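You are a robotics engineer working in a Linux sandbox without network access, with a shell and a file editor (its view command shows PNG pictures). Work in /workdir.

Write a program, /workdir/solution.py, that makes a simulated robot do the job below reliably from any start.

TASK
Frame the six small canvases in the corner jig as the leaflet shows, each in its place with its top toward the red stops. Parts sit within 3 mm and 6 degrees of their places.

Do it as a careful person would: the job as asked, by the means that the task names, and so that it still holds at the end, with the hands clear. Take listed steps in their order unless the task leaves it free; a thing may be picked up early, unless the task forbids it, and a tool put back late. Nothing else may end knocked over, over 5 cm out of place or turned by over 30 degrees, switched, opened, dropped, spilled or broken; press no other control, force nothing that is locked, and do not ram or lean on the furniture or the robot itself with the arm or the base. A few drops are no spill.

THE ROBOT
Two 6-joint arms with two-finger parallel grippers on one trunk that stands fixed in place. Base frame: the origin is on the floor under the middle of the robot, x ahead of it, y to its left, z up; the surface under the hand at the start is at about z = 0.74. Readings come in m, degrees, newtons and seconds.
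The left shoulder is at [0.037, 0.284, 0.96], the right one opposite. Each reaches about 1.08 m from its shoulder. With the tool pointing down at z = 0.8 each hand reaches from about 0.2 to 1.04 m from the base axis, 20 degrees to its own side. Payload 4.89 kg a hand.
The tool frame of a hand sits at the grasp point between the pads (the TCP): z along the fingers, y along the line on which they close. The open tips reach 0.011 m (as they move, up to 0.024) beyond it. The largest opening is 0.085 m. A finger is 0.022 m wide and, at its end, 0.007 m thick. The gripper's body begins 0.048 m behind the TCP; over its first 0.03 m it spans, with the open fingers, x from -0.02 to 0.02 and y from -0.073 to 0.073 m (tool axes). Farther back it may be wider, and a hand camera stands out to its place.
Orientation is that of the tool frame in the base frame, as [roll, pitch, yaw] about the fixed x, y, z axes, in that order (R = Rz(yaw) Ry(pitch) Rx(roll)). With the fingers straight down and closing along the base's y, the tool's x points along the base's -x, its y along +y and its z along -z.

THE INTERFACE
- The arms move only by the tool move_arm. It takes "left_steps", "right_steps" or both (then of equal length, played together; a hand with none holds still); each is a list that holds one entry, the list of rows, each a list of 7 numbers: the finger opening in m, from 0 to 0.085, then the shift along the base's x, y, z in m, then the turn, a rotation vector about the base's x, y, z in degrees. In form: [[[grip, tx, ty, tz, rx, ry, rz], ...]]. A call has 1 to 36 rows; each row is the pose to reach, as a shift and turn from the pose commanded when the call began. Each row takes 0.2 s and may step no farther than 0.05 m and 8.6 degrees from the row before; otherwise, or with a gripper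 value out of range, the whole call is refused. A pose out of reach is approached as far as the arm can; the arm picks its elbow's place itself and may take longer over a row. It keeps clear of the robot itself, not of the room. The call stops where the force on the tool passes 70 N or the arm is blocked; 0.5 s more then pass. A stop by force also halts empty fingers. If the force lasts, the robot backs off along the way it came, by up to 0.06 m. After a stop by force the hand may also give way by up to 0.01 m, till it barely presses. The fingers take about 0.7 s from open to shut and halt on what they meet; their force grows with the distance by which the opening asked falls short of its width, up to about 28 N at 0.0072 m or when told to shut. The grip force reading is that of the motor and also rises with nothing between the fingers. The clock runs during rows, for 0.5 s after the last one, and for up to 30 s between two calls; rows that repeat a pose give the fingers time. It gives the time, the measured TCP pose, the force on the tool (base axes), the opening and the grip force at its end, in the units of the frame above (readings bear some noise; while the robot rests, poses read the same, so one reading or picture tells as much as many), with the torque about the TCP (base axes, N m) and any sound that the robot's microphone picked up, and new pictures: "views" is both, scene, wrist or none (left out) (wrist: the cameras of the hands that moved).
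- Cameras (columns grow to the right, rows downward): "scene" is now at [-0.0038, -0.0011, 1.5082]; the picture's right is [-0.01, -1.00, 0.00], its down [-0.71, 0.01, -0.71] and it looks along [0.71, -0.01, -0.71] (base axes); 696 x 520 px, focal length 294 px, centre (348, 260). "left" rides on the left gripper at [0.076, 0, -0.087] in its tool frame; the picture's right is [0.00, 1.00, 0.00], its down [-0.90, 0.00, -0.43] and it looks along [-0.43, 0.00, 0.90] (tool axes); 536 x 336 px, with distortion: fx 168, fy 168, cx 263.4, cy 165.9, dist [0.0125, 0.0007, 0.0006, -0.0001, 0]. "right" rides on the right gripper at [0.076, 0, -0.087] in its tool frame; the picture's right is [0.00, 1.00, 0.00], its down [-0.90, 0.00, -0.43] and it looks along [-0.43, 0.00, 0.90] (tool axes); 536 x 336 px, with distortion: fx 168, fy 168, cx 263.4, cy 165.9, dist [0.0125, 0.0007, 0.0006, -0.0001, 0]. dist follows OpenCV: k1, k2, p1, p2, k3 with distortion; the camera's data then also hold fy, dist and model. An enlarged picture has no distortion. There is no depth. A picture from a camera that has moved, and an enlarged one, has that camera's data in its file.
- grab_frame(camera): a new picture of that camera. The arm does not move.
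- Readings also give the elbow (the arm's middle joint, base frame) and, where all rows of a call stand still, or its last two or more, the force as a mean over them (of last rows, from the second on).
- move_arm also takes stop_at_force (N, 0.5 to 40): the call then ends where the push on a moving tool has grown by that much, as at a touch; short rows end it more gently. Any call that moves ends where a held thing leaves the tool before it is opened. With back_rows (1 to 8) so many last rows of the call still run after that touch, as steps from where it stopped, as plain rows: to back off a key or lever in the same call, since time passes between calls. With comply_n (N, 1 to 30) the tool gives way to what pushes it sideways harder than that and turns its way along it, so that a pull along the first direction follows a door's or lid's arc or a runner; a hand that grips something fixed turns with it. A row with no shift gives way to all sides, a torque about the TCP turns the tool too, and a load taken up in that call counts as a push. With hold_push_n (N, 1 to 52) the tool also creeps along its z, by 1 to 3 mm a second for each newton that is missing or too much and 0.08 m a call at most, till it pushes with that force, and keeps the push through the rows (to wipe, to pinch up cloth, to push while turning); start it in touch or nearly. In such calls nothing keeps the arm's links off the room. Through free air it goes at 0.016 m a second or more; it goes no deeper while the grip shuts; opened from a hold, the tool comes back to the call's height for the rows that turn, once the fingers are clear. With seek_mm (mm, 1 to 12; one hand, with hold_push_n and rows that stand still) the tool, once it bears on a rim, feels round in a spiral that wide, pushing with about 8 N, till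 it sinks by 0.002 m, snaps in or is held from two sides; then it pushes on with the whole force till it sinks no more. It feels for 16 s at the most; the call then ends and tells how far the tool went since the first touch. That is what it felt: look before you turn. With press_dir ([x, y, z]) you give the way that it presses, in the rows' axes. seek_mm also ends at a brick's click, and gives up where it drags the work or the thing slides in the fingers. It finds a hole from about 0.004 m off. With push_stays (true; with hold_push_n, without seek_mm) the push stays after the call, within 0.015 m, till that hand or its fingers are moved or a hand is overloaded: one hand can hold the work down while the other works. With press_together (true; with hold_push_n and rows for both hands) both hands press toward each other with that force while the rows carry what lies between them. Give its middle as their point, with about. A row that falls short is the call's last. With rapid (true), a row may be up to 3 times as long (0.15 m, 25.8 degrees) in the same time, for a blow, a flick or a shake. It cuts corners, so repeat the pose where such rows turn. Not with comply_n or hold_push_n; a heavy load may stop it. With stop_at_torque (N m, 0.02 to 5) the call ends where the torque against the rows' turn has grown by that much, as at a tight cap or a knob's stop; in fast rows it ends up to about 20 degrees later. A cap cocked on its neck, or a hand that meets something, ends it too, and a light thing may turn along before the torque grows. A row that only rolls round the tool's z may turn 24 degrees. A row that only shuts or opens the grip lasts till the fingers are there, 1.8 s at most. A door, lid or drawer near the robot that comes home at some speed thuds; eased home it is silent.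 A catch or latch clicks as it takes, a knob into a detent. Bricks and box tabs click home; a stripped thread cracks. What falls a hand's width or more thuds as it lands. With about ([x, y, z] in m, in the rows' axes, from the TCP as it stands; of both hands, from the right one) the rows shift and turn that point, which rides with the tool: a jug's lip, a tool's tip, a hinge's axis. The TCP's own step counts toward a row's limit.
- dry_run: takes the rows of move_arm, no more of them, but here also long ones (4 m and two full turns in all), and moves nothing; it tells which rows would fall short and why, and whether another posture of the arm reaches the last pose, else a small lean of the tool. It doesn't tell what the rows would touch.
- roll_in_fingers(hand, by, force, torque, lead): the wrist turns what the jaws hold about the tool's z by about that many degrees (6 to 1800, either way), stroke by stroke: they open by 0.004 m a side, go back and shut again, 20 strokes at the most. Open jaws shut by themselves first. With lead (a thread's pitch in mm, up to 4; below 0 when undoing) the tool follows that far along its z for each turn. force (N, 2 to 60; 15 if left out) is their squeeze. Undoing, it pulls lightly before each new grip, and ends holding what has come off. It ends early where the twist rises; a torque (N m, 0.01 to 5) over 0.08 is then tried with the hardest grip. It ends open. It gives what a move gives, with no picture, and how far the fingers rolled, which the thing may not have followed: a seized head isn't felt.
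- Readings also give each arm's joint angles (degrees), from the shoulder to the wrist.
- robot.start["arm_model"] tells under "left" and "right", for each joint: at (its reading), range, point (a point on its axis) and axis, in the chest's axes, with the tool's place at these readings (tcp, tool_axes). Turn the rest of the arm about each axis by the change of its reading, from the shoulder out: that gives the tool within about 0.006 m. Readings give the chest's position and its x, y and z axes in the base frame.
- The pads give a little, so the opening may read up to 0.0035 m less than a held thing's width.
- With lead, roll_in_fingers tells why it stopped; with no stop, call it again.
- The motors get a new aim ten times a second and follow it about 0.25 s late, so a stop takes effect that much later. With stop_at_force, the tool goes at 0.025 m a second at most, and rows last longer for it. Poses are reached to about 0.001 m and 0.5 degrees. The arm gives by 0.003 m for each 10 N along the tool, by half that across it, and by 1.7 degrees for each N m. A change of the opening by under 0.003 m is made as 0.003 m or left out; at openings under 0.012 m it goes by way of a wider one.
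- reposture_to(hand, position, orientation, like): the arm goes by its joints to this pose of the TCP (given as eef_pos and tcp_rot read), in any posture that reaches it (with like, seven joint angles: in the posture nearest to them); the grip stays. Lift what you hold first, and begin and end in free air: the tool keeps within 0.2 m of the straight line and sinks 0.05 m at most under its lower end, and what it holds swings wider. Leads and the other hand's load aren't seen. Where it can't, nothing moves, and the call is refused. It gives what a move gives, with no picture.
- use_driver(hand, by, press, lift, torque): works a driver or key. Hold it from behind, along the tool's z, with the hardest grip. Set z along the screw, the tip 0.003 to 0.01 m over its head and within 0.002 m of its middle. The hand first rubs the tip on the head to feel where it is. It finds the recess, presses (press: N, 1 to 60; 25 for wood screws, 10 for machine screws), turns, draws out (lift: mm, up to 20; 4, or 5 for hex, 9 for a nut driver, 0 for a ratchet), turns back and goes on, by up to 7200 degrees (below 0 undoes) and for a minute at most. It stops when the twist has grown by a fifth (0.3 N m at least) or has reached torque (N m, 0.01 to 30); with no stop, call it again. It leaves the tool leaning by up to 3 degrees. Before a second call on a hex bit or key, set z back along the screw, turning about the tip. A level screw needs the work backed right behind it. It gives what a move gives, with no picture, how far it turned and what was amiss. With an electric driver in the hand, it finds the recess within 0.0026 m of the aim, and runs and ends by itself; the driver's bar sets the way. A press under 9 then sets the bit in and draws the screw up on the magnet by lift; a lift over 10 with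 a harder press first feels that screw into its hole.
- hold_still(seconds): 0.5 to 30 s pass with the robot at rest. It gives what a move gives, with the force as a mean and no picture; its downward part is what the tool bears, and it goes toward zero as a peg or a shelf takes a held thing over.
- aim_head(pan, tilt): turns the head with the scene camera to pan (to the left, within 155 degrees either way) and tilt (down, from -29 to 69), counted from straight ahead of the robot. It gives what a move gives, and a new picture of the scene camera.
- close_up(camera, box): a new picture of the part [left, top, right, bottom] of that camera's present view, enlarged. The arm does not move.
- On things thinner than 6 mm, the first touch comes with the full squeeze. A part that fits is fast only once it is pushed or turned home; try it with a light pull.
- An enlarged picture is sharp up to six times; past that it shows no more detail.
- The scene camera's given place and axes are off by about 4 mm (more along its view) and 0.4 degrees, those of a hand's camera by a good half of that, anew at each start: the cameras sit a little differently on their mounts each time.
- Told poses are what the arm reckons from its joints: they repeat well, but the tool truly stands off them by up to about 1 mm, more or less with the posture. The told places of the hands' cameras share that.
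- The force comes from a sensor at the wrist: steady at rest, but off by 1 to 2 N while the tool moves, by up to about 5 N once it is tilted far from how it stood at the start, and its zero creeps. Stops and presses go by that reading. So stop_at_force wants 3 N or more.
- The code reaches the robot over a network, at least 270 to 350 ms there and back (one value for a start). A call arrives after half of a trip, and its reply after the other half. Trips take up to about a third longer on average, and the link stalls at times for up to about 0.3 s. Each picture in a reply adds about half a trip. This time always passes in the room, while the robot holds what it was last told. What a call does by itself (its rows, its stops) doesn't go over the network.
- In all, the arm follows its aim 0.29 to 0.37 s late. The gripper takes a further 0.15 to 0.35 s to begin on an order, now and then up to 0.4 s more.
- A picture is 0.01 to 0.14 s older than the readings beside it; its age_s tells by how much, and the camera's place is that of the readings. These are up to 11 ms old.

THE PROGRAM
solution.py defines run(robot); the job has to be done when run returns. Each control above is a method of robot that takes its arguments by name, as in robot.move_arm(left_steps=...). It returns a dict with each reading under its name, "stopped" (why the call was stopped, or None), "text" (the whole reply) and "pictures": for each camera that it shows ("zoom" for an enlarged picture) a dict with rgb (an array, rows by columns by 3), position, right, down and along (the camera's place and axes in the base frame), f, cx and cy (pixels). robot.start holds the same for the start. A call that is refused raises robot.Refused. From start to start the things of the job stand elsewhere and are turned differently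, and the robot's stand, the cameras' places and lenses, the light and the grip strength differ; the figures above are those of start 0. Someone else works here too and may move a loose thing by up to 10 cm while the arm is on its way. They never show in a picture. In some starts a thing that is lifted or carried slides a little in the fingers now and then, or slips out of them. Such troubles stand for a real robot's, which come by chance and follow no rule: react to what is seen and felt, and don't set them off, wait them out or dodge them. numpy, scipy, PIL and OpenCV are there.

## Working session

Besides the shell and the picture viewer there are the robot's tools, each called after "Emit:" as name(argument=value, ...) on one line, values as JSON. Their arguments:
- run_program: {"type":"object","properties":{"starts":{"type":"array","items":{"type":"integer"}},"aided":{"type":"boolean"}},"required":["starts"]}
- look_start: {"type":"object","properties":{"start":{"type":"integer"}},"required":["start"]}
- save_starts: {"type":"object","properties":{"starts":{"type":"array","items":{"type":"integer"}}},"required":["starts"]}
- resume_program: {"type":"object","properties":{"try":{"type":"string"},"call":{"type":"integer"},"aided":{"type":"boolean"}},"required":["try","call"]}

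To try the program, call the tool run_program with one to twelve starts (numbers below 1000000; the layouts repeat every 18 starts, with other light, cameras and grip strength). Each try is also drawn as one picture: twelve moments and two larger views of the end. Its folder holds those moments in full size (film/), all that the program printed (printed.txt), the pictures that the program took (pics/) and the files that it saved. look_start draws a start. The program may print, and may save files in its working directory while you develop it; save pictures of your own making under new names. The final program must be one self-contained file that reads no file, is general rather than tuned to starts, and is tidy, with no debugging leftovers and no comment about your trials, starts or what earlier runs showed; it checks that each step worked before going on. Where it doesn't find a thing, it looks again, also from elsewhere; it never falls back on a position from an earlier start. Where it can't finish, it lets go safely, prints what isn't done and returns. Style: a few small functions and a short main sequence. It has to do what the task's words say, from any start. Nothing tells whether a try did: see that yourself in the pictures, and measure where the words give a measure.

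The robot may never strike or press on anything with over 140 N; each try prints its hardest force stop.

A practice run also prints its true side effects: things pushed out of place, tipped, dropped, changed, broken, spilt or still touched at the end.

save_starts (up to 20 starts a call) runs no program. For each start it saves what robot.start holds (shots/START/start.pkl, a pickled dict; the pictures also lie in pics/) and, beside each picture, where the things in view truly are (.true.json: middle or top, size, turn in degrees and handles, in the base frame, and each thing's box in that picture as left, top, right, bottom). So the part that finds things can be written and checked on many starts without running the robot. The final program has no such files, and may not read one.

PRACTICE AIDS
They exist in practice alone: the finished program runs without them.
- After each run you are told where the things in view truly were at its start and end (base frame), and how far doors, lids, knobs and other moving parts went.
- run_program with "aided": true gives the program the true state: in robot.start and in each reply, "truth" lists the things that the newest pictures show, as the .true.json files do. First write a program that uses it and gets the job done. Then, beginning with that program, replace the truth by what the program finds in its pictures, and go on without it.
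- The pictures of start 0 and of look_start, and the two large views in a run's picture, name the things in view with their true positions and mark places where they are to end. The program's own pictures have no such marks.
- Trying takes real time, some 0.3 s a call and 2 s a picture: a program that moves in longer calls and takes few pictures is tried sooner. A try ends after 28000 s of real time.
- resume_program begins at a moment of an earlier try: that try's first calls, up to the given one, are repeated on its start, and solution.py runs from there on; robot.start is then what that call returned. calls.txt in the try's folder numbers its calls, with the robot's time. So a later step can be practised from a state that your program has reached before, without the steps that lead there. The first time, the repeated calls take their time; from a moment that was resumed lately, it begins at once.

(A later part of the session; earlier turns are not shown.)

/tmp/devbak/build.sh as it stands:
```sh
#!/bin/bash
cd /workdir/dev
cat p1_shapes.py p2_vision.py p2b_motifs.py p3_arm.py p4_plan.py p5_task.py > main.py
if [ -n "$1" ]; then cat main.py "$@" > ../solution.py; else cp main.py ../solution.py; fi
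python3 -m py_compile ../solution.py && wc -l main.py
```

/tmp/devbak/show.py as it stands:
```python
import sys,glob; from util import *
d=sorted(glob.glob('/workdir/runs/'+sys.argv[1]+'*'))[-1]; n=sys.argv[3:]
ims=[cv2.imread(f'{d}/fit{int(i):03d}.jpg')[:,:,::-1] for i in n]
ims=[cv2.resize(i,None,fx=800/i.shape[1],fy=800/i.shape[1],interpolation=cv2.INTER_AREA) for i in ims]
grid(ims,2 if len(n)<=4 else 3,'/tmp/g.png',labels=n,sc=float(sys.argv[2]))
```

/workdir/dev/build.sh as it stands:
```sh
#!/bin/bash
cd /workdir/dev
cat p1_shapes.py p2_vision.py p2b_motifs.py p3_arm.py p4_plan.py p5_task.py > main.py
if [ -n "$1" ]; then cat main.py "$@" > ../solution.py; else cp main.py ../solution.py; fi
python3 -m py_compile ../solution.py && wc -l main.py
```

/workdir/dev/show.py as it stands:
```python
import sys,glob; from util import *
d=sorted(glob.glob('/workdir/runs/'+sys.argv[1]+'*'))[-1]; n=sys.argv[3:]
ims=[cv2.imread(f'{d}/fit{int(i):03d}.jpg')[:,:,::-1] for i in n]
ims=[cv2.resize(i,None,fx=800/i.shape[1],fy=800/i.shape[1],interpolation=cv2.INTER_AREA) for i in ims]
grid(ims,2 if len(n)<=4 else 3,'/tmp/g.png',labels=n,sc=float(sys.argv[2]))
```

```bash
cd /workdir/dev; cat p4_plan.py
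```

```text
# ---------------------------------------------------------------- planning

@dataclass(eq=False)
class Part:
    """For a canvas, top_evidence adds up how clearly the pictures have shown that its pose has the top right."""
    kind: Kind
    at: np.ndarray
    seat: Seat = None
    motif: str = None
    top_evidence: float = 0.0

    @property
    def is_level(self):
        return angle_between(self.at, levelled(self.at)) < 2

    @property
    def stands_on_table(self):
        return abs(self.at[2, 3] - TABLE_Z) < 0.006 and tilt_of(self.at) < 2

    @property
    def is_tipped(self):
        return self.kind in (KEY, LONG_BAR, SHORT_BAR) and tilt_of(self.at) > 60

    def lies_as(self, goal):
        """Whether each corner is where that pose has it."""
        offsets = apply(self.at, self.kind.shape.corners) - apply(goal, self.kind.shape.corners)
        aside, up = np.linalg.norm(offsets[:, :2], axis=1), offsets[:, 2]
        return aside.max() < 3 * MM and up.max() < 3.5 * MM and up.mean() > -5 * MM


class Bench:
    """What is known of the table: its corners, the jig, the leaflet and the parts. It also keeps the tool
    poses of moves that failed, and the poses at which a part seemed to lie but could not be taken."""

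    def __init__(self, robot):
        self.robot, self.arms = robot, [Arm(robot, "left"), Arm(robot, "right")]
        self.head = self.low = self.high = self.jig = self.leaflet = self.relief = None
        self.parts, self.misses, self.mistaken, self.last_place = [], [], [], None

    def solids(self, near, *but, reach=0.25):
        things = [(JIG.shape, self.jig)] + [(part.kind.shape, part.at) for part in self.parts if part not in but]
        return [(shape, at) for shape, at in things if distance(at, near) < reach]

    def doubts(self, at):
        return sum(distance(at, mistake) < 0.008 for mistake in self.mistaken)

    def in_seat(self, seat):
        return next((part for part in self.parts if part.seat is seat), None)

    def empty(self, seats):
        return [seat for seat in seats if not self.in_seat(seat)]

    def loose(self):
        return [part for part in self.parts if not part.seat]

    def missing(self):
        """The kinds of which parts are yet to be found, one entry for each."""
        return list((Counter(seat.kind for seat in SEATS) - Counter(part.kind for part in self.parts)).elements())


def relief_of(bench):
    """The heights of the bare table and of the leaflet, with a margin round it, for each square millimetre."""
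    xs, ys = [np.arange(low - BORDER, high + BORDER, MM) for low, high in zip(bench.low, bench.high)]
    behind, aside, _ = np.moveaxis(apply(inv(bench.leaflet), plane(xs, ys, TABLE_Z)), 2, 0)
    leaflet = (np.abs(aside) < 0.222) * (behind < 0.19) * np.clip(1.73 * (behind + 0.012), 0, 0.27)
    return np.float32(TABLE_Z + leaflet)


def hand_points(opening):
    return np.vstack([gripper_shape(round(opening, 3)).points, WRIST.points])


class Obstacles:
    """A map of heights over the table, and the walls behind it and to its right."""

    def __init__(self, bench, *but):
        self.bench, self.origin, heights = bench, bench.low - BORDER, np.zeros_like(bench.relief)
        solids = [(JIG.shape, bench.jig, 0)]
        solids += [(part.kind.hull, part.at, 0 if part.seat else 3) for part in bench.parts if part not in but]
        faces = [(apply(at, face), margin) for shape, at, margin in solids for face in shape.faces]
        for face, margin in sorted(faces, key=lambda f: f[0][:, 2].max()):
            outline = [np.int32(np.rint((face[:, :2] - self.origin)[:, ::-1] / MM))]
            cv2.fillPoly(heights, outline, face[:, 2].max())
            if margin:
                cv2.polylines(heights, outline, True, face[:, 2].max(), 2 * margin)
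        self.heights = np.maximum(heights, bench.relief)

    def under(self, points):
        cells = np.clip(np.rint((points[:, :2] - self.origin) / MM), 0, np.array(self.heights.shape) - 1).astype(int)
        return self.heights[tuple(cells.T)]

    def headroom(self, points):
        """How far the points may sink before one of them meets something."""
        x, y, z = points.T
        if x.max() > self.bench.high[0] + 0.01 or y.min() < self.bench.low[1] - 0.01:
            return -np.inf
        return np.min(z - self.under(points))

    def laid_down(self, kind, at):
        """The nearest pose in which a part lies level on what is under it."""
        points = apply(levelled(at), kind.shape.points)
        return raised(levelled(at), np.median(self.under(points)) - points[:, 2].min())

    def could_rest(self, kind, at):
        """Whether a part at this pose would lie on something, neither in the air nor sunk into it."""
        beside_leaflet = overlap(footprint(kind.shape, at), footprint(LEAFLET_SHADE, self.bench.leaflet)) < 0.3
        gap = self.headroom(apply(at, kind.shape.points))
        return at[0, 3] > self.bench.low[0] and beside_leaflet and -0.012 < gap < 0.006

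    def allow(self, arm, tool, opening, room=1.5 * MM, load=np.zeros((0, 3))):
        """Whether the arm can take this pose with room to spare, with the load's points in its hand."""
        x, y, z = arm.wrist(tool[:3, 3], tool[:3, 2])[0] - [*self.bench.low, TABLE_Z]
        off_wall = np.interp(x, [0.02, 0.15], [0.072, 0.046])  # a door frame stands out by the table's front
        if not arm.reaches(tool) or y < off_wall or z < 0.1:
            return False
        return self.headroom(apply(tool, np.vstack([hand_points(opening), load]))) > room

    def allow_descent(self, arm, tool, opening):
        misses = [miss for miss in self.bench.misses
                  if np.linalg.norm((tool - miss)[:2, 3]) < 0.008 and angle_between(tool, miss) < 10]
        return len(misses) < 2 and self.allow(arm, tool, opening) and arm.reaches(raised(tool, HOVER))


# A way to hold a part: the tool's pose in the part's frame as the jaws come down and once they have shut
# and set the part straight, their opening and skew as they come down, and whether it can be seated so.
Hold = namedtuple("Hold", "grip tool shut opening skew seats cost")
# A part's next move: to its seat or, without one, to a spot from where it can be put in.
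Move = namedtuple("Move", "part arm hold goal seat cost")


def tool_on(grip, yaw, lean, cant, height):
    """The tool's pose in the part's frame, with the lowest corner of the tips at that height."""
    tool, tip = tool_pose((0, 0, 0), yaw, lean) @ turn(x=cant), tip_reach(grip.width * MM) / MM
    corners = [np.c_[rectangle(x, grip.width / 2 + 8), np.full(4, tip - z)] for x, z in ((7.7, 0), (11, 3.2))]
    lowest = apply(tool, np.vstack(corners))[:, 2].min()
    middle = apply(tool, [-np.clip(lean / 6, -6, 6), 0, tip - 3])
    return pose(*np.array([-middle[0], grip.y - middle[1], height - lowest]) * MM) @ tool


@functools.lru_cache(maxsize=None)
def holds_for(kind):
    """All ways to hold a kind of part, the surest first."""
    holds, leans = [], range(-kind.most_lean, kind.most_lean + 1, 3)
    for rank, grip in enumerate(kind.grips):
        slants = [(0, grip.highest - grip.lowest), (0, 0)] + [(side * cant, 0) for cant in grip.cants for side in (1, -1)]
        for skew in range(-grip.skew, grip.skew + 1, 10):
            along, across, z = apply(inv(pose(0, grip.y * MM, 0, grip.yaw + skew)), kind.shape.points).T / MM
            width = 2 * np.abs(across[(np.abs(along) < 15) & (np.abs(across) < 45) & (z > grip.lowest)]).max()
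            for flip, lean, (cant, higher) in itertools.product((0, 180), leans, set(slants)):
                seats = bool(grip.height) and not (lean or skew or cant or higher)
                height = grip.height if seats else grip.lowest + higher
                cost = rank + abs(lean) / 10 + abs(skew) / (15 if kind is KEY else 5) + 2 * higher + abs(cant)
                tools = [tool_on(grip, grip.yaw + skew + flip, lean, angle, height) for angle in (cant, 0)]
                opening = min(width + 9 + max(0, abs(cant) - 20), 85) * MM
                holds.append(Hold(grip, *tools, opening, skew, seats, cost))
    return sorted(holds, key=lambda hold: hold.cost)


def key_rest(at):
    """The pose of a tipped key in the frame of an upright one that stood in its place."""
    return min(TIPPED, key=lambda rest: tilt_of(at @ inv(rest)))


def holds_as_it_lies(part):
    if not part.is_tipped:
        return holds_for(part.kind)
    if part.kind is not KEY:
        return righting_holds(part.kind)
    back = inv(key_rest(part.at))
    return [hold._replace(tool=back @ hold.tool, shut=back @ hold.shut) for hold in holds_for(KEY) if not hold.grip.yaw]


@functools.lru_cache(maxsize=None)
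def righting_holds(kind):
    """Holds that serve both for a tipped part and when it is set up again: across an edge of a key,
    or on the flange of a bar that lies on its back."""
    if kind is KEY:
        grips, middle, leans = KEY.grips, KEY_MIDDLE, (45, 35, 55, 25, 65)
    else:
        grips, middle, leans = [kind.grips[0]._replace(width=9)], pose(0, -6 * MM, 4 * MM) @ turn(x=90), (4, 12, 20, 28)
    holds = []
    for lean, short, side, grip, flip in itertools.product(leans, (1, 3, 5), (1, -1), grips, (0, 180)):
        back = pose(z=-tip_reach(grip.width * MM) - short * MM)
        tool = middle @ tool_pose((0, 0, 0), grip.yaw + flip, side * lean) @ back
        holds.append(Hold(grip, tool, tool, (grip.width + 9) * MM, 0, False, 0))
    return holds


def release_opening(hold):
    return (hold.grip.width + 4) * MM


def seating_moves(obstacles, part, seat):
    """The moves by which an upright hand could put the part in, wherever it lies now."""
    bench = obstacles.bench
    goals, holds = seat.goals(bench.jig), [hold for hold in holds_for(part.kind) if hold.seats]
    return [Move(part, arm, hold, goal, seat, hold.cost) for arm, hold, goal in itertools.product(bench.arms, holds, goals)
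            if obstacles.allow_descent(arm, raised(goal, 0.018) @ hold.tool, release_opening(hold))]


def best_from(obstacles, at, moves):
    """The easiest of the moves that can begin with the part at this pose."""
    best = None
    for move in moves:
        if obstacles.allow_descent(move.arm, at @ move.hold.tool, move.hold.opening):
            rolls = np.array([move.arm.coordinates(place @ move.hold.tool)[6] for place in (at, move.goal)])
            cost = move.cost + np.ptp(rolls) / 200 + np.abs(rolls).max() / 400 + distance(at, move.goal)
            if not best or cost < best.cost:
                best = move._replace(cost=cost)
    return best


def free_spots(obstacles, part):
    """Level poses on the bare table with room around them, the handiest first."""
    bench = obstacles.bench
    bare = np.uint8(obstacles.heights < TABLE_Z + MM)
    room = cv2.distanceTransform(bare, cv2.DIST_L2, 5) * MM
    outline, spots = part.kind.shape.corners * [1, 1, 0], []
    outline = np.vstack([outline, part.kind.shape.points[::4] * [1, 1, 0], [0, 0, 0]])
    for x, y, yaw in itertools.product(np.arange(bench.low[0] + 0.03, bench.jig[0, 3] + 0.12, 0.02),
                                       np.arange(bench.low[1] + 0.15, bench.jig[1, 3] + 0.42, 0.02), range(0, 360, 30)):
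        spot = pose(x, y, TABLE_Z, yaw)
        points = apply(spot, outline)[:, :2]
        if np.all(points > bench.low + 0.02):
            least = room[tuple(np.int32((points - obstacles.origin) / MM).T)].min()
            if least > 0.006:
                way = sum(np.linalg.norm((spot - at)[:2, 3]) for at in (part.at, bench.jig))
                spots.append((way + abs(wrap(yaw - yaw_of(part.at))) / 2000 - 10 * min(least, 0.03), spot))
    return [spot for _, spot in sorted(spots, key=lambda s: s[0])]


def reaching(obstacles, at, holds):
    """The arms and holds with which a part at this pose can be taken."""
    return ((arm, hold) for hold, arm in itertools.product(holds, obstacles.bench.arms)
            if obstacles.allow_descent(arm, at @ hold.tool, hold.opening))


def move_to_spot(obstacles, part, holds, spots):
    spots = list(itertools.islice(spots, 300))
    for arm, hold in reaching(obstacles, part.at, holds if spots else []):
        for spot in spots:
            if obstacles.allow_descent(arm, spot @ hold.shut, hold.opening):
                return Move(part, arm, hold, spot, None, hold.cost)
    return None


def staging_move(bench, part, seats, away_from=np.eye(4)):
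    """A move that brings the part upright to a spot from where it can be put in."""
    obstacles = Obstacles(bench, part)
    onward = [move for seat in seats if seat.takes(part) for move in seating_moves(obstacles, part, seat)]
    spots = (spot for spot in free_spots(obstacles, part)
             if distance(spot, away_from) > 0.15 and best_from(obstacles, spot, onward))
    if not part.is_tipped:
        return move_to_spot(obstacles, part, holds_for(part.kind), spots)
    spots = spots if part.kind is KEY else (spot @ PROPPED for spot in spots)
    return move_to_spot(obstacles, part, righting_holds(part.kind), spots)


def key_righting_moves(bench, part):
    """Moves that set a tipped key on either of its faces or, failing that, take it where there is room for it."""
    upright = np.eye(3)[np.abs(part.at[2, :2]).argmax()]
    for _ in range(2):
        part.at = part.at @ KEY_MIDDLE @ turn(*180 * upright) @ inv(KEY_MIDDLE)
        yield staging_move(bench, part, bench.empty(SEATS))
    obstacles = Obstacles(bench, part)
    spots = (spot @ key_rest(part.at) for spot in free_spots(obstacles, part))
    roomy = (spot for spot in spots if any(reaching(obstacles, spot, righting_holds(KEY)[:8])))
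    yield move_to_spot(obstacles, part, holds_as_it_lies(part), roomy)


def shared_out(bench, seats):
    """Shares the loose parts out among the seats: (part, seat, direct move or None), the easiest first."""
    parts = [part for part in bench.loose() if any(seat.takes(part) for seat in seats)]
    maps, moves = [Obstacles(bench, part) for part in parts], {}
    costs = np.full((len(parts), len(seats)), 1000.0)
    for (i, part), (j, seat) in itertools.product(enumerate(parts), enumerate(seats)):
        if seat.takes(part):
            move = moves[i, j] = best_from(maps[i], part.at, seating_moves(maps[i], part, seat))
            costs[i, j] = move.cost if move else 20
    pairs = sorted(zip(*optimize.linear_sum_assignment(costs)), key=lambda pair: costs[pair])
    return [(parts[i], seats[j], moves[i, j]) for i, j in pairs if (i, j) in moves]


def possible_moves(bench, seats):
    """First what lies on other things is cleared, then the seats are filled, then what hems a part in is moved."""
    for part in sorted(bench.loose(), key=lambda part: -part.at[2, 3]):
        if part.is_tipped and part.kind is KEY:
            yield from key_righting_moves(bench, part)
        elif not part.stands_on_table:
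            yield staging_move(bench, part, bench.empty(SEATS))
    shares = shared_out(bench, seats)
    for part, seat, move in shares:
        yield move or staging_move(bench, part, [seat])
    for (part, _, _), other in itertools.product(shares, bench.loose()):
        is_near = 0 < distance(other.at, part.at) < 0.2
        if is_near and any(reaching(Obstacles(bench, part, other), part.at, holds_as_it_lies(part))):
            yield staging_move(bench, other, bench.empty(SEATS), away_from=part.at)


def next_move(bench):
    """If there is none, the parts that are due are doubted, and moves that failed are allowed again."""
    seats = next(filter(None, map(bench.empty, STEPS)))
    for move in filter(None, possible_moves(bench, seats)):
        return move
    bench.mistaken += [part.at for part in bench.loose() if any(seat.takes(part) for seat in seats)]
    bench.misses.clear()
    raise Setback(f"no {seats[0].name} was found within reach")


def low_ways(bench, arm, goal):
    """Level ways to the goal, straight or round the leaflet; the lowest and shortest first."""
    def detours(tool):
        x, y, *rest = arm.coordinates(tool)
        x = min(x, bench.jig[0, 3] - 0.03)
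        return [[]] + [[arm.tool_at(np.r_[x, aside, rest])] for aside in (max(y, bench.low[1] + 0.22), y)]

    ways = sorted(([arm.tool, *out, *into, goal] for out in detours(arm.tool) for into in detours(goal)), key=len)
    for heights in (np.arange(0.8, 0.87, 0.015), np.arange(0.88, 1.1, 0.04)):
        for way, height in itertools.product(ways, heights):
            yield [raised(tool, max(0, height - tool[2, 3])) for tool in way]


def winding_ways(arm, goal, is_free):
    """Ways that are found by growing a tree of random steps from either end."""
    trees, random = ([[raised(arm.tool, 0.01)]], [[goal]]), np.random.default_rng()
    for tree in trees * 1000:
        branch = tree[int(len(tree) * random.random() ** 0.5)]
        step = random.normal([0, 0, 0.02, 0, 0, -0.05, 0], [0.05, 0.05, 0.03, 0.15, 0.15, 0, 25])
        station = arm.tool_at(arm.coordinates(branch[-1]) + step)
        if is_free([branch[-1], station]):
            tree.append(branch + [station])
            out, into = [min(side, key=lambda way: distance(way[-1], station)) for side in trees]
            if is_free([out[-1], into[-1]]):
                yield out + into[::-1]


def let_down(obstacles, tools, points):
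    """The poses lowered as far as the things below allow, so that a part that slips does not fall far."""
    around = np.c_[circle(0.012, 0, 0)[::2], np.zeros(8)]
    spare = [min(obstacles.headroom(apply(tool, points) + aside) for aside in around) - CARRY for tool in tools]
    lowest = np.array([tool[2, 3] for tool in tools]) - np.maximum(spare, 0)
    steps_apart = np.abs(np.subtract.outer(*[np.arange(len(tools))] * 2))
    heights = np.max(lowest - 0.015 * np.maximum(steps_apart - 1, 0), axis=1)
    return [raised(tool, min(0, height - tool[2, 3])) for tool, height in zip(tools, heights)]


def route(obstacles, arm, goal):
    """Stations to the goal, clear of the parts, the leaflet and the walls."""
    load = apply(arm.load.in_hand, arm.load.part.kind.shape.points[::3]) if arm.load else np.zeros((0, 3))

    def is_free(stations):
        return all(obstacles.allow(arm, tool, arm.opening, 0.012, load) for tool in arm.path(stations, 0.012))

    for way in itertools.chain(filter(is_free, low_ways(obstacles.bench, arm, goal)), winding_ways(arm, goal, is_free)):
        if arm.load:
            lower_way = let_down(obstacles, way[:1] + arm.path(way, 0.018), np.vstack([hand_points(arm.opening), load]))
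            way = lower_way if is_free(lower_way) else way
        return way + [goal]
    raise Setback("no free way for the arm")
```

```bash
cd /workdir/dev; cat p5_task.py
```

```text
# ---------------------------------------------------------------- looking

def box_around(at, kind, margin):
    low, high = kind.shape.corners.min(0) - margin, kind.shape.corners.max(0) + margin
    return apply(at, list(itertools.product(*zip(low, high))))


def table_view(bench):
    corners = itertools.product(*zip(np.r_[bench.low - 0.03, TABLE_Z], np.r_[bench.high + 0.02, TABLE_Z + 0.03]))
    return View(stitch(bench.head.enlarge(np.array(list(corners)), tiles=3)), bench.head.mount)


def measure(view, kind, guess, span, least, blockers=()):
    at, score = fit_level(view, kind.shape, guess, span, blockers)
    if score < least:
        raise Setback(f"the {kind.name} is not seen where it should be")
    return at


def check_hand_camera(bench, arm):
    """Checks the camera by the hand's own fingers, held over the jig, and then measures the jig with it."""
    arm.move(tool_pose(apply(bench.jig, (-0.05, 0, 0.08)), 0))
    pads = Shape(*finger_pads(arm.opening), spacing=1)
    view = arm.look(apply(arm.tool, pads.corners * 1.15))
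    view.blockers = []
    arm.camera.calibrate(view, pads, arm.tool, leeway(6, 6, 6, rz=0.8))
    bench.jig = measure(arm.look(box_around(bench.jig, JIG, 0.01)), JIG, bench.jig, leeway(25, 25, 1, rz=2), 0.4)
    arm.move(arm.home)


def set_up(bench):
    """Finds the table, the jig and the leaflet, and checks the three cameras."""
    for arm in bench.arms:
        arm.move(arm.home)
    picture = bench.robot.aim_head(pan=-4, tilt=46)["pictures"]["scene"]
    bench.head = Camera(bench.robot, "scene", picture)
    bench.low, bench.high = find_table(bench.head.whole)
    overview = table_view(bench)
    bench.jig = find_jig(overview, bench.low, bench.high)
    for arm in bench.arms:
        check_hand_camera(bench, arm)
    bench.head.calibrate(overview, JIG.shape, bench.jig, leeway(0, 0, 8, 1.5, 1.5, 1.2))
    bench.low, bench.high = find_table(overview)
    behind_jig = pose(*bench.jig[:2, 3], TABLE_Z) @ pose(0.16)
    bench.leaflet = fit(View(picture, bench.head.mount), LEAFLET, behind_jig, leeway(60, 130, rz=8))[0]
    bench.relief = relief_of(bench)


def read_top(view, part):
    """Weighs which end of a canvas is its top; tells whether its pose had to be turned round."""
    if part.motif in (None, SYMMETRIC_MOTIF):
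        return False
    part.top_evidence -= np.diff(likeness(view, part.at, part.motif))[0]
    if part.top_evidence > -0.01:
        return False
    part.at, part.top_evidence = part.at @ pose(yaw=180), -part.top_evidence
    return True


def enter(bench, view, parts):
    """Adds newly found parts to the known ones. A canvas counts only if it shows a motif that is still missing."""
    canvases = [part for part in parts if part.kind is CANVAS]
    motifs = [motif for motif in MOTIFS if all(part.motif != motif for part in bench.parts)]
    scores = np.array([likeness(view, part.at, motif).max() for part in canvases for motif in motifs])
    scores = scores.reshape(len(canvases), len(motifs))
    for i, j in zip(*optimize.linear_sum_assignment(-scores)):
        if scores[i, j] > 0.2:
            canvases[i].motif = motifs[j]
            read_top(view, canvases[i])
    for part in parts:
        if part.motif or part.kind is not CANVAS:
            part.seat = next((seat for seat in bench.empty(SEATS) if seat.takes(part)
                              and any(map(part.lies_as, seat.goals(bench.jig)))), None)
            bench.parts.append(part)


def look_down_on(bench, point):
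    """Brings a hand's camera over a point; gives that arm, or None if neither gets there."""
    obstacles = Obstacles(bench)
    for lean, yaw, arm in itertools.product((0, -15, -30, -45, 15), (0, 40, -40, 80, -80), bench.arms[::-1]):
        tool = tool_pose(point, yaw, lean) @ pose(-0.045, 0, -0.12)
        if obstacles.allow(arm, tool, 0.085, 0.03) and arm.reaches(raised(tool, HOVER)):
            travel(bench, arm, tool, 0.085)
            return arm
    return None


def look_again(bench, kind, guess):
    """Looks down on a pose, and enters the part that lies there, if one does."""
    if arm := look_down_on(bench, guess[:3, 3]):
        view, obstacles, others = arm.look(box_around(guess, kind, 0.02)), Obstacles(bench), bench.solids(guess)
        leaning = fit(view, kind.shape, guess, leeway(5, 5, 5, 8, 8, 6), others)
        level = fit_level(view, kind.shape, obstacles.laid_down(kind, leaning[0]), leeway(8, 8, 1, rz=6), others)
        at, score = likelier(level, leaning)
        if credence(view, kind, at, score) > 0.52 and obstacles.could_rest(kind, at) and bench.doubts(at) < 3:
            enter(bench, view, [Part(kind, at)])


def search_near(bench, point):
    """Looks for the missing parts around a point, in whatever way they lie."""
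    for kind in bench.missing():
        if arm := look_down_on(bench, point):
            half = 0.1 + kind.shape.corners[:, 0].max()
            view = arm.look(point + np.c_[rectangle(half, half), np.zeros(4)])
            view.explain(bench.solids(pose(*point), reach=0.4))
            at, score = find_stray(view, kind, point, Obstacles(bench).could_rest)
            if score > 0.35:
                look_again(bench, kind, at)


def survey(bench):
    """Finds the missing parts that the head camera shows on the table."""
    park(bench, bench.arms)
    view = table_view(bench)
    view.blockers = [(LEAFLET_SHADE, bench.leaflet)]
    finder = Finder(view, bench.low - 0.02, bench.high + 0.02)
    taken = [footprint(JIG.shape, bench.jig), footprint(LEAFLET_SHADE, bench.leaflet)]
    found = find_parts(view, finder, bench.missing(), taken)
    enter(bench, view, [Part(kind, at) for kind, at in found if not bench.doubts(at)])


def take_stock(bench):
    """Finds the loose parts anew. What the head camera does not show, the hands' cameras look for:
    where it last lay, then where a hand last worked, and from there outward all over the table."""
    earlier, bench.parts = bench.loose(), [part for part in bench.parts if part.seat]
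    survey(bench)
    for part in earlier:
        if part.kind in bench.missing() and Obstacles(bench).could_rest(part.kind, part.at):
            look_again(bench, part.kind, part.at)
    start = bench.jig[:2, 3] if bench.last_place is None else bench.last_place
    grid = itertools.product(*[np.arange(low + 0.07, high, 0.15) for low, high in zip(bench.low, bench.high)])
    for place in sorted([start, *grid], key=lambda place: np.linalg.norm(place - start)):
        search_near(bench, np.r_[place, TABLE_Z])


def sits(bench, arm, part, goal):
    """Measures a part that ought to lie at the goal; tells whether it does."""
    view, others = arm.look(box_around(goal, part.kind, 0.015)), bench.solids(goal, part)
    spans = leeway(4, 4, 1, rz=4), leeway(4, 4, 6, 3, 3, 4)
    part.at, score = likelier(*[fit(view, part.kind.shape, goal, span, others) for span in spans])
    read_top(view, part)
    return score > 0.35 and part.lies_as(goal)


def inspect(bench):
    """Looks over the parts in the frame that nothing else pins down; those that no longer sit count as loose."""
    pinned = [support for seat in SEATS if bench.in_seat(seat) for support in seat.supports]
    parts = [part for part in bench.parts if part.seat and part.seat not in pinned]
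    if parts and (arm := look_down_on(bench, apply(bench.jig, (0, 0, 0.01)))):
        view = arm.look(box_around(bench.jig, JIG, 0.01))
        jig = measure(view, JIG, bench.jig, leeway(5, 5, 1, rz=1), 0.25, bench.solids(bench.jig)[1:])
        for part in parts:
            goal = min(part.seat.goals(jig), key=lambda goal: angle_between(goal, part.at))
            shown = view.shows(apply(goal, part.kind.shape.points), bench.solids(goal, part)).mean()
            if shown > 0.6 and not sits(bench, arm, part, goal):
                part.seat = None


def measure_seat(bench, view, move, held):
    """Where the part belongs, going by how the parts that carry it lie now."""
    if not move.seat.supports:
        others = [*bench.solids(bench.jig, move.part)[1:], held]
        return measure(view, JIG, bench.jig, leeway(3, 3, 0.5, rz=0.5), 0.25, others) @ inv(bench.jig) @ move.goal
    shifts = []
    for support in map(bench.in_seat, move.seat.supports):
        others = [*bench.solids(support.at, support, move.part), held]
        at, score = fit(view, support.kind.shape, support.at, leeway(3, 3, 0.5, rz=1), others)
        nominal = min(support.seat.goals(bench.jig), key=lambda goal: angle_between(goal, at))
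        if score > 0.25:
            shifts.append(untwist(inv(move.goal) @ at @ inv(nominal) @ move.goal))
    if not shifts:
        raise Setback(f"the seat of the {move.seat.name} is not seen")
    return move.goal @ twist(np.mean(shifts, 0))


def measure_hold(arm, view):
    """Notes how the part sits in the fingers, in which it may have slid."""
    kind, in_hand = arm.load.part.kind, arm.load.in_hand
    tips = inv(in_hand) @ pose(z=tip_reach(arm.opening) - 4 * MM)
    spans = leeway(4, 1, 1, 0.5, 2, 4 if kind is KEY else 1.5), leeway(10, 1, 8, 2, 15, 4)
    at, score = likelier(*[fit(view, kind.gripped, arm.tool @ in_hand, span, pivot=tips) for span in spans])
    if score < 0.42:
        raise Setback(f"the {kind.name} is not seen in the fingers")
    arm.load = arm.load._replace(in_hand=inv(arm.tool) @ at)


# ---------------------------------------------------------------- handling

def park(bench, arms):
    for arm in arms:
        if distance(arm.tool, arm.home) > 0.02:
            arm.move(*route(Obstacles(bench), arm, arm.home))


def travel(bench, arm, goal, opening=None):
    """Takes the tool to the goal, with the other arm out of the way."""
    park(bench, [other for other in bench.arms if other is not arm])
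    arm.asked = opening or arm.asked
    arm.move(*route(Obstacles(bench, arm.load and arm.load.part), arm, goal))


def sight(bench, move):
    """Measures the part from above its hold; tells whether the move is still good."""
    arm, part, hold = move.arm, move.part, move.hold
    travel(bench, arm, raised(part.at @ hold.tool, HOVER), hold.opening)
    view = arm.look(box_around(part.at, part.kind, 0.012))
    span = leeway(10, 10, 1, rz=25 if part.kind is KEY else 6) if part.is_level else leeway(6, 6, 6, 6, 6, 6)
    at, score = fit_level(view, part.kind.shape, part.at, span, bench.solids(part.at, part))
    if score < (0.45 if part.is_level else 0.3):
        bench.mistaken.append(part.at)
        raise Setback(f"the {part.kind.name} is not where it was seen")
    part.at = at
    return not read_top(view, part) and Obstacles(bench, part).allow(arm, at @ hold.tool, hold.opening, 0)


def backed_off(tool, by, across):
    """The tool moved upward along the faces that lie across this direction."""
    return pose(*unit([0, 0, 1] - across * across[2]) * by) @ tool


def take_up(bench, move):
    arm, part, hold = move.arm, move.part, move.hold
    grasp = part.at @ hold.tool
    arm.move(backed_off(grasp, 0.028, (part.at @ hold.shut)[:3, 1]))
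    if arm.feel(grasp, stride=0.005, force=6):
        raise Setback("the fingers met something")
    arm.move(grasp)
    arm.load = Load(part, inv(hold.shut) @ hold.tool @ inv(arm.tool) @ part.at, hold.opening)
    arm.grip((hold.grip.width - part.kind.squeeze) * MM)
    if not hold.grip.width * MM - 0.005 < arm.opening < hold.opening - 0.004:
        let_go(arm, hold.opening)
        raise Setback(f"the {part.kind.name} was not gripped")
    arm.move(raised(arm.tool, CARRY), stride=0.008)


def let_go(arm, opening):
    arm.load = None
    arm.set_jaws(opening)
    clear = backed_off(arm.tool, HOVER / 2, arm.tool[:3, 1])
    arm.move(clear, raised(clear, HOVER / 2), stride=0.012)


def lower(bench, arm, goal):
    """Carries the load to the goal and lowers it till it bears."""
    tool = goal @ inv(arm.load.in_hand)
    travel(bench, arm, raised(tool, CARRY))
    for _ in range(2):
        if (arm.tool - tool)[2, 3] > 4 * MM:
            arm.feel(raised(tool, -0.002), stride=0.004, force=4)


def set_down(bench, move):
    arm, part = move.arm, move.part
    lower(bench, arm, move.goal)
    part.at = Obstacles(bench, part).laid_down(part.kind, move.goal)
    let_go(arm, move.hold.opening)
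    view = arm.look(box_around(part.at, part.kind, 0.015))
    span = leeway(12, 12, 1, rz=abs(move.hold.skew) + 10)
    part.at = measure(view, part.kind, part.at, span, 0.45, bench.solids(part.at, part))


def line_up(bench, move):
    """Brings the part over its seat, measures both in one picture, and gives the seat's exact pose."""
    arm, part, goal = move.arm, move.part, move.goal
    travel(bench, arm, raised(goal, HOVER) @ inv(arm.load.in_hand))
    aside, obstacles = {KEY: 0.03, CANVAS: 0.05}.get(part.kind, 0), Obstacles(bench, part)
    places = [raised(goal, 0.04) @ inv(arm.load.in_hand) @ pose(-share * aside) for share in (1, 0.6, 0.3, 0)]
    arm.move(next((tool for tool in places if obstacles.allow(arm, tool, arm.opening, 0.008)), places[-1]))
    view = arm.look(np.vstack([box_around(goal, part.kind, 0.025), box_around(arm.held(), part.kind, 0.01)]))
    measure_hold(arm, view)
    return measure_seat(bench, view, move, (part.kind.shape, arm.held()))


def insert(arm, goal, seat):
    """Lowers the part into its seat; where it bears on a rim, it is felt into place."""
    way = [(2.5, 28), (2.5, 13.5), (0, 13)] if seat.kind is SHORT_BAR else [(0, 28), (0, 14)]
    stations = [goal @ pose(0, out * MM, up * MM) for out, up in way] + [raised(goal, seat.drop - 1.5 * MM)]
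    arm.move(stations[0] @ inv(arm.load.in_hand))
    measure_hold(arm, arm.look(box_around(arm.held(), seat.kind, 0.01)))
    tools = [at @ inv(arm.load.in_hand) for at in stations]
    arm.feel(*tools[:-1], stride=0.004, force=8)
    arm.feel(tools[-1], stride=0.002, force=12)
    if 3.5 * MM < (arm.tool - tools[-1])[2, 3] < 12 * MM:
        arm.play([arm.tool] * 2, hold_push_n=8, seek_mm=3)
    if (arm.tool - tools[-1])[2, 3] > 5 * MM:
        raise Setback(f"the {seat.name} does not go in")


def press_key(arm, goal):
    """Presses a key with the shut fingers; tells whether it is home."""
    touch = tool_pose(apply(goal, (0, 0, 15 * MM + tip_reach(0))), yaw_of(arm.tool) + 180)
    opening = arm.asked
    arm.set_jaws(0)
    arm.move(raised(touch, 0.012))
    for force in (8, 12, 16):
        arm.feel(raised(touch, -force * 0.5 * MM), stride=0.003, force=force)
        if is_home := (arm.tool - touch)[2, 3] < 2 * MM:
            break
    arm.move(raised(touch, 0.02))
    arm.asked = opening + 0.01
    arm.move(raised(touch, HOVER))
    return is_home


def put_in(bench, move):
    arm, part, seat = move.arm, move.part, move.seat
    goal = line_up(bench, move)
    insert(arm, goal, seat)
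    part.at = goal
    let_go(arm, release_opening(move.hold))
    if (part.kind is KEY and not press_key(arm, goal)) or not sits(bench, arm, part, goal):
        raise Setback(f"the {seat.name} does not sit right")
    part.at, part.seat = goal, seat


def take_back(bench, arm):
    """Lowers the load where it was taken or, if there is no way, right where it is."""
    try:
        lower(bench, arm, arm.load.part.at)
    except Setback:
        arm.feel(raised(arm.tool, TABLE_Z - arm.tool[2, 3]), stride=0.005, force=4)


def withdraw(bench):
    """Takes back whatever a hand may still hold, lets go of it there, and parks both arms."""
    for arm in bench.arms:
        if arm.tool[2, 3] < TABLE_Z + 0.075:
            arm.play(arm.path([arm.tool, raised(arm.tool, 0.03)], 0.01))
        if arm.load:
            if arm.is_holding():
                take_back(bench, arm)
            let_go(arm, arm.load.opening)
    park(bench, bench.arms)


def assemble(bench):
    """Makes move after move. Each counts as a miss until it has worked."""
    for _ in range(4 * len(SEATS)):
        if not bench.empty(SEATS):
            return
        move = next_move(bench)
        bench.misses += [move.part.at @ move.hold.tool, move.goal @ move.hold.shut]
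        try:
            if sight(bench, move):
                take_up(bench, move)
                (put_in if move.seat else set_down)(bench, move)
                del bench.misses[-2:]
        finally:
            bench.last_place = move.arm.tool[:2, 3]


def attempt(bench):
    if bench.relief is None:
        set_up(bench)
    withdraw(bench)
    inspect(bench)
    take_stock(bench)
    assemble(bench)
    inspect(bench)


def carry_out(step, bench):
    try:
        step(bench)
    except (Setback, bench.robot.Refused) as setback:
        print("Setback:", setback)


def run(robot):
    bench, attempts = Bench(robot), Counter()
    while (still_empty := len(bench.empty(SEATS))) and attempts[still_empty] < ATTEMPTS:
        attempts[still_empty] += 1
        carry_out(attempt, bench)
    if bench.relief is not None:
        carry_out(withdraw, bench)
    undone = [seat.name for seat in bench.empty(SEATS)]
    print("Not in the frame: " + ", ".join(undone) if undone else "All six canvases are framed.")
```

```bash
cd /workdir; sed -n 168,182p runs/033_start34/calls.txt | cut -c1-200; wc -l runs/033_start34/calls.txt; cd dev; ./build.sh dbg.py
```

```text
168 426.4 s close_up
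169 427.9 s move_arm
170 430.1 s move_arm
171 431.2 s move_arm
172 433.0 s move_arm
173 434.6 s move_arm
174 436.5 s move_arm
175 438.3 s move_arm
176 440.1 s hold_still
177 441.8 s move_arm
178 443.6 s move_arm
179 447.3 s move_arm
180 447.7 s close_up
181 448.2 s close_up
182 448.7 s close_up
387 runs/033_start34/calls.txt
1516 main.py
```

Emit:
resume_program(try="033_start34", call=179, aided=true)

```text
start 34: the program ran to its end; ended at 1741 s after 619 calls; force stops 0; side effects: none; picture: runs/035_start34/film.png
truly, at the start (base frame, m): long frame bar middle [0.597, -0.043, 0.752], turned -85.0 degrees; short frame bar middle [0.705, 0.139, 0.752], turned -4.0 degrees; long frame bar middle [0.715, -0.305, 0.752], turned -3.0 degrees; short frame bar middle [0.715, -0.371, 0.752], turned 0.0 degrees; bow tie key middle [0.603, -0.243, 0.747], turned 73.0 degrees; bow tie key middle [0.806, -0.554, 0.747], turned 48.0 degrees; bow tie key middle [0.682, 0.329, 0.747], turned -66.0 degrees; bow tie key middle [0.597, 0.289, 0.747], turned 157.0 degrees; mounting batten middle [0.722, 0.436, 0.748], turned -153.0 degrees; mounting batten middle [0.693, -0.452, 0.748], turned 2.0 degrees; dandelion canvas middle [0.982, -0.511, 0.751], turned 30.0 degrees; zebra canvas middle [0.946, -0.339, 0.748], turned -102.0 degrees; ladybird canvas middle [0.788, 0.274, 0.751], turned 73.0 degrees; leopard canvas middle [1.073, 0.365, 0.748], turned 60.0 degrees; ginkgo canvas middle [0.881, -0.434, 0.748], turned -79.0 degrees; knot canvas middle [0.913, 0.269, 0.75], turned -7.0 degrees
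truly, at the end (base frame, m): long frame bar middle [0.686, -0.105, 0.761], turned -90.0 degrees; short frame bar middle [0.766, -0.01, 0.761], turned 180.0 degrees; long frame bar middle [0.844, -0.105, 0.761], turned 90.0 degrees; short frame bar middle [0.765, -0.2, 0.761], turned 0.0 degrees; bow tie key middle [0.694, -0.192, 0.756], turned 137.0 degrees; bow tie key middle [0.836, -0.192, 0.756], turned 45.0 degrees; bow tie key middle [0.695, -0.018, 0.756], turned -136.0 degrees; bow tie key middle [0.837, -0.018, 0.756], turned 134.0 degrees; mounting batten middle [0.724, -0.105, 0.765], turned 90.0 degrees; mounting batten middle [0.807, -0.105, 0.765], turned 90.0 degrees; dandelion canvas middle [0.807, -0.039, 0.776], turned -90.0 degrees; zebra canvas middle [0.807, -0.105, 0.773], turned -90.0 degrees; ladybird canvas middle [0.807, -0.171, 0.776], turned -90.0 degrees; leopard canvas middle [0.724, -0.039, 0.773], turned -90.0 degrees; ginkgo canvas middle [0.723, -0.105, 0.773], turned -90.0 degrees; knot canvas middle [0.723, -0.171, 0.775], turned -90.0 degrees
                                                                                                                                                                                                                                                                                                                                                                                                                                                                                                                                                                                                                                                                                                                                                                                                                                                                                                                                                                                                                                                                                                                                                                                                                                                                                                                                                 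                                                                                                                                                                                                                                                                                                                                                                                                                                                                                                                                                                                                                                                                                                                                                                                                                                                                                                                                                                                                                                                                                                                                                                                                                                                 .
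```

```bash
cd /workdir/dev; python3 summ.py 035 | cut -c1-175; cat summ.py; grep -n "^t[0-9]" ../runs/035_start34/printed.txt | cut -c1-150 | head -40
```

```text
== 035_start34
      stock 14 missing ['long bar', 'long bar'] 0.13
      ENTER long bar in  level truth [0.827, -0.104, 0.761] off [ 0. -0. -0.] yaw 84.0/-95 tilt 0/0
      ENTER long bar in  level truth [0.623, -0.063, 0.762] off [ 1. -0. -0.] yaw -90.0/89 tilt 90/90
  t683 #50 long bar left from [0.636, -0.063] w 9 lean 0 skew 0 cant 90 to [-0.164, 0.036] STAGE PERCHED
  t713 #65 long bar right from [0.827, -0.104] w 10 lean 0 skew 0 cant 0 to [-0.018, -0.184] STAGE PERCHED
      #75 guard None z 0.7920 [0.5, -0.2, -0.2]  the held thing le | SETBACK the right arm did not arrive: stopped in row 14 (rig
  t795 #104 long bar right from [0.746, -0.3] w 10 lean 0 skew 0 cant 0 to [0.079, -0.0]  
      #123 SEEK None z 0.7884 [1.1, -3.7, 8.5]  ['the right tool w | SETBACK the long bar does not go in
  > All six canvases are framed.
  > VERDICT OK worst 0.7
  > JIG [0.7654, -0.1052, 0.7489] -0.15 t 1740.7 cpu 207
import sys,glob,re
for d in sorted(glob.glob('/workdir/runs/'+sys.argv[1]+'*')):
    L=open(d+'/printed.txt').read().split('\n'); print('==',d.split('/')[-1]); cur=''; shown=''
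    for i,l in enumerate(L):
        if re.match(r't\d+ #',l): cur=l
        if 'arrive: forced' in l: continue
        if any(w in l for w in('SETBACK','ENTER','TURNED','UNSEATED','FORCED','PERCHED')) or ('stock' in l and 'missing []' not in l):
            if cur!=shown: print(' ',cur[:115]); shown=cur
            if l!=cur: print('     ',(L[i-1].strip()[:60]+' | ' if 'SETBACK' in l and 'did not arrive: forced' not in l else '')+l.strip()[:60 if 'arrive' in l else 130])
        elif l.strip() not in('','.') and not l.startswith('   ') and l!=cur and not l.startswith('Setback:'): print('  >',l[:200])
23:t683 #50 long bar left from [0.636, -0.063] w 9 lean 0 skew 0 cant 90 to [-0.164, 0.036] STAGE PERCHED
29:t713 #65 long bar right from [0.827, -0.104] w 10 lean 0 skew 0 cant 0 to [-0.018, -0.184] STAGE PERCHED
37:t749 #83 long bar left from [0.61, -0.07] w 10 lean 0 skew 0 cant 0 to [-0.079, -0.0]  
50:t795 #104 long bar right from [0.746, -0.3] w 10 lean 0 skew 0 cant 0 to [0.079, -0.0]  
69:t876 #139 long bar right from [0.681, -0.288] w 10 lean 0 skew 0 cant 0 to [0.079, -0.0]  
82:t924 #160 short bar right from [0.714, -0.371] w 10 lean 0 skew 0 cant 0 to [0.0, -0.095]  
95:t958 #181 short bar right from [0.706, 0.138] w 10 lean 0 skew 0 cant 0 to [0.0, 0.095]  
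108:t996 #202 bow tie key left from [0.599, 0.289] w 13.6 lean 0 skew 0 cant 0 to [0.071, 0.087]  
123:t1045 #229 bow tie key left from [0.603, -0.243] w 13.6 lean 0 skew 0 cant 0 to [-0.071, -0.087]  
138:t1086 #255 bow tie key left from [0.684, 0.329] w 13.6 lean 0 skew 0 cant 0 to [-0.071, 0.087]  
153:t1132 #281 bow tie key right from [0.804, -0.553] w 13.6 lean 42 skew 0 cant 0 to [0.022, -0.244] STAGE 
155:t1144 #285 bow tie key right from [0.806, -0.554] w 13.6 lean 45 skew 0 cant 0 to [0.022, -0.244] STAGE 
161:t1167 #299 bow tie key right from [0.787, -0.35] w 13.6 lean 0 skew 0 cant 0 to [0.071, -0.087]  
176:t1208 #325 batten left from [0.722, 0.435] w 49.4 lean 0 skew 0 cant 0 to [-0.042, -0.0]  
190:t1252 #347 batten right from [0.691, -0.452] w 29.4 lean 12 skew 0 cant 0 to [-0.058, -0.264] STAGE 
196:t1284 #362 batten right from [0.707, -0.369] w 49.4 lean 0 skew 0 cant 0 to [0.042, -0.0]  
210:t1320 #383 dandelion right from [0.982, -0.511] w 50 lean 27 skew 0 cant 0 to [0.062, -0.224] STAGE 
216:t1347 #397 dandelion right from [0.826, -0.33] w 50 lean 0 skew 0 cant 0 to [0.042, 0.066]  
229:t1380 #418 ladybird left from [0.792, 0.275] w 50 lean 0 skew 0 cant 0 to [0.021, 0.236] STAGE 
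235:t1411 #433 ladybird left from [0.788, 0.131] w 50 lean 0 skew 0 cant 0 to [0.021, 0.216] STAGE 
241:t1432 #447 ladybird right from [0.787, 0.11] w 50 lean 0 skew 0 cant 0 to [0.042, -0.066]  
254:t1475 #469 zebra right from [0.946, -0.34] w 70 lean -3 skew 0 cant 0 to [0.082, -0.224] STAGE 
260:t1500 #483 zebra right from [0.846, -0.329] w 50 lean 0 skew 0 cant 0 to [0.042, -0.0]  
273:t1534 #504 knot left from [0.916, 0.269] w 50 lean 0 skew 0 cant 0 to [-0.042, -0.066]  
286:t1575 #526 leopard left from [1.078, 0.366] w 50 lean 33 skew 0 cant 0 to [0.061, 0.216] STAGE 
292:t1606 #540 leopard left from [0.827, 0.111] w 50 lean 0 skew 0 cant 0 to [-0.042, 0.066]  
307:t1649 #563 ginkgo right from [0.882, -0.435] w 70 lean -3 skew 0 cant 0 to [0.102, -0.283] STAGE 
313:t1681 #578 ginkgo right from [0.867, -0.39] w 50 lean 0 skew 0 cant 0 to [-0.042, -0.0]  
```

```bash
cd /workdir/dev; sed -n 23,82p ../runs/035_start34/printed.txt | cut -c1-220
```

```text
t683 #50 long bar left from [0.636, -0.063] w 9 lean 0 skew 0 cant 90 to [-0.164, 0.036] STAGE PERCHED
   fit20 sight 0.65 [0.7 -0.0 0.8|-0.0 -0.3 -0.0] f194
   #56 guard 6 z 0.7929 [-0.3, 0.5, -0.1]  
   jaws 8.0 asked 0.0 F 40.9
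   #61 guard 4 z 0.7778 [-0.2, 1.1, 3.4]  
   fit21 set_down 0.78 [-0.1 -7.6 -0.4|0.0 -0.0 0.4] f181
t713 #65 long bar right from [0.827, -0.104] w 10 lean 0 skew 0 cant 0 to [-0.018, -0.184] STAGE PERCHED
   fit22 sight 0.62 [0.2 -0.1 0.0|-0.0 0.0 0.1] f203
   #71 guard 6 z 0.7831 [1.8, -0.2, 0.3]  
   jaws 10.0 asked 0.0 F 41.1
   #75 guard None z 0.7920 [0.5, -0.2, -0.2]  the held thing left the tool; the comma 
   SETBACK the right arm did not arrive: stopped in row 14 (right hand): the held thing left the tool; the commanded pose is now the measured one
Setback: the right arm did not arrive: stopped in row 14 (right hand): the held thing left the tool; the commanded pose is now the measured one
   stock 16 missing [] 0.13
t749 #83 long bar left from [0.61, -0.07] w 10 lean 0 skew 0 cant 0 to [-0.079, -0.0]  
   fit23 sight 0.75 [0.9 1.5 1.0|0.0 0.0 0.2] f201
   #88 guard 6 z 0.7755 [-0.2, 0.4, 0.4]  
   jaws 10.0 asked 0.0 F 40.8
   fit24 measure_hold 0.64 [-0.3 0.4 -0.3|0.1 -0.4 0.3] f174
   fit25 measure_hold 0.66 [-0.3 0.4 -0.8|0.3 -1.0 0.3] f174
   fit26 measure_seat 0.69 [-0.5 0.8 0.0|0.0 0.0 0.1] f174
   fit27 measure_hold 0.66 [-0.0 0.0 -0.1|0.1 -0.2 0.1] f174
   fit28 measure_hold 0.66 [-0.1 0.1 0.2|0.5 -0.4 0.1] f174
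   #99 guard 8 z 0.7980 [-0.3, 0.4, -0.9]  
   #100 guard 12 z 0.7839 [0.2, 0.0, 2.8]  
   fit29 sits 0.66 [0.7 0.0 -0.3|0.0 0.0 0.1] f196
   fit30 sits 0.66 [0.7 -0.0 -0.6|-0.1 0.1 0.1] f196
t795 #104 long bar right from [0.746, -0.3] w 10 lean 0 skew 0 cant 0 to [0.079, -0.0]  
   fit31 sight 0.52 [-6.9 8.0 0.4|0.0 0.0 0.2] f202
   #110 guard 6 z 0.7758 [0.6, -0.3, 0.1]  
   jaws 10.0 asked 0.0 F 41.3
   fit32 measure_hold 0.47 [-1.9 0.0 -0.9|0.2 -0.7 -0.3] f176
   fit33 measure_hold 0.52 [-9.3 -0.3 -3.2|-0.5 0.8 -0.4] f176
   fit34 measure_seat 0.54 [0.1 -0.3 -0.1|0.0 0.0 0.1] f176
   fit35 measure_hold 0.52 [0.4 -0.1 -0.4|0.1 0.2 -0.1] f176
   fit36 measure_hold 0.54 [0.5 -0.4 -1.9|-0.4 1.2 -0.1] f176
   #121 guard 8 z 0.7990 [0.2, -0.7, -0.9]  
   #122 guard 12 z 0.7885 [-1.5, -1.7, 9.4]  
   #123 SEEK None z 0.7884 [1.1, -3.7, 8.5]  ['the right tool went since the first touch: [-0.0026, 0.0004, -0.0001]']
   SETBACK the long bar does not go in
Setback: the long bar does not go in
   #127 guard 4 z 0.7791 [0.6, -0.1, 0.4]  the force on the tool changed by as muc 
   fit37 inspect 0.59 [0.1 0.5 -0.0|0.0 0.0 0.1] f229
   fit38 sits 0.72 [0.4 0.3 -0.2|0.0 0.0 0.1] f245
   fit39 sits 0.74 [0.6 0.5 -0.1|0.8 0.4 0.2] f245
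   stock 15 missing [] 0.13
t876 #139 long bar right from [0.681, -0.288] w 10 lean 0 skew 0 cant 0 to [0.079, -0.0]  
   fit40 sight 0.82 [1.2 -0.1 0.6|0.0 0.0 0.1] f203
   #144 guard 6 z 0.7762 [1.2, 0.3, -0.4]  
   jaws 10.0 asked 0.0 F 40.6
   fit41 measure_hold 0.67 [0.2 1.0 -0.8|0.2 -0.5 -0.1] f177
   fit42 measure_hold 0.69 [0.1 0.5 -3.3|-0.7 1.0 -0.3] f177
   fit43 measure_seat 0.61 [0.2 -0.6 -0.1|0.0 0.0 0.1] f177
   fit44 measure_hold 0.71 [-0.0 0.0 -0.4|0.1 0.5 0.0] f177
   fit45 measure_hold 0.72 [-0.1 -0.2 -1.8|-0.5 1.3 -0.0] f177
   #155 guard 8 z 0.7987 [0.4, -0.3, -1.0]  
   #156 guard 12 z 0.7853 [-0.5, 0.5, 1.0]  
   fit46 sits 0.66 [0.4 0.1 -0.2|0.0 0.0 -0.0] f201
   fit47 sits 0.67 [0.4 0.3 0.1|0.4 -0.1 0.0] f201
t924 #160 short bar right from [0.714, -0.371] w 10 lean 0 skew 0 cant 0 to [0.0, -0.095]  
```

```bash
cd /workdir/dev; python3 show.py 035 0.55 31 33 36 40
```

```text
(no output)
```

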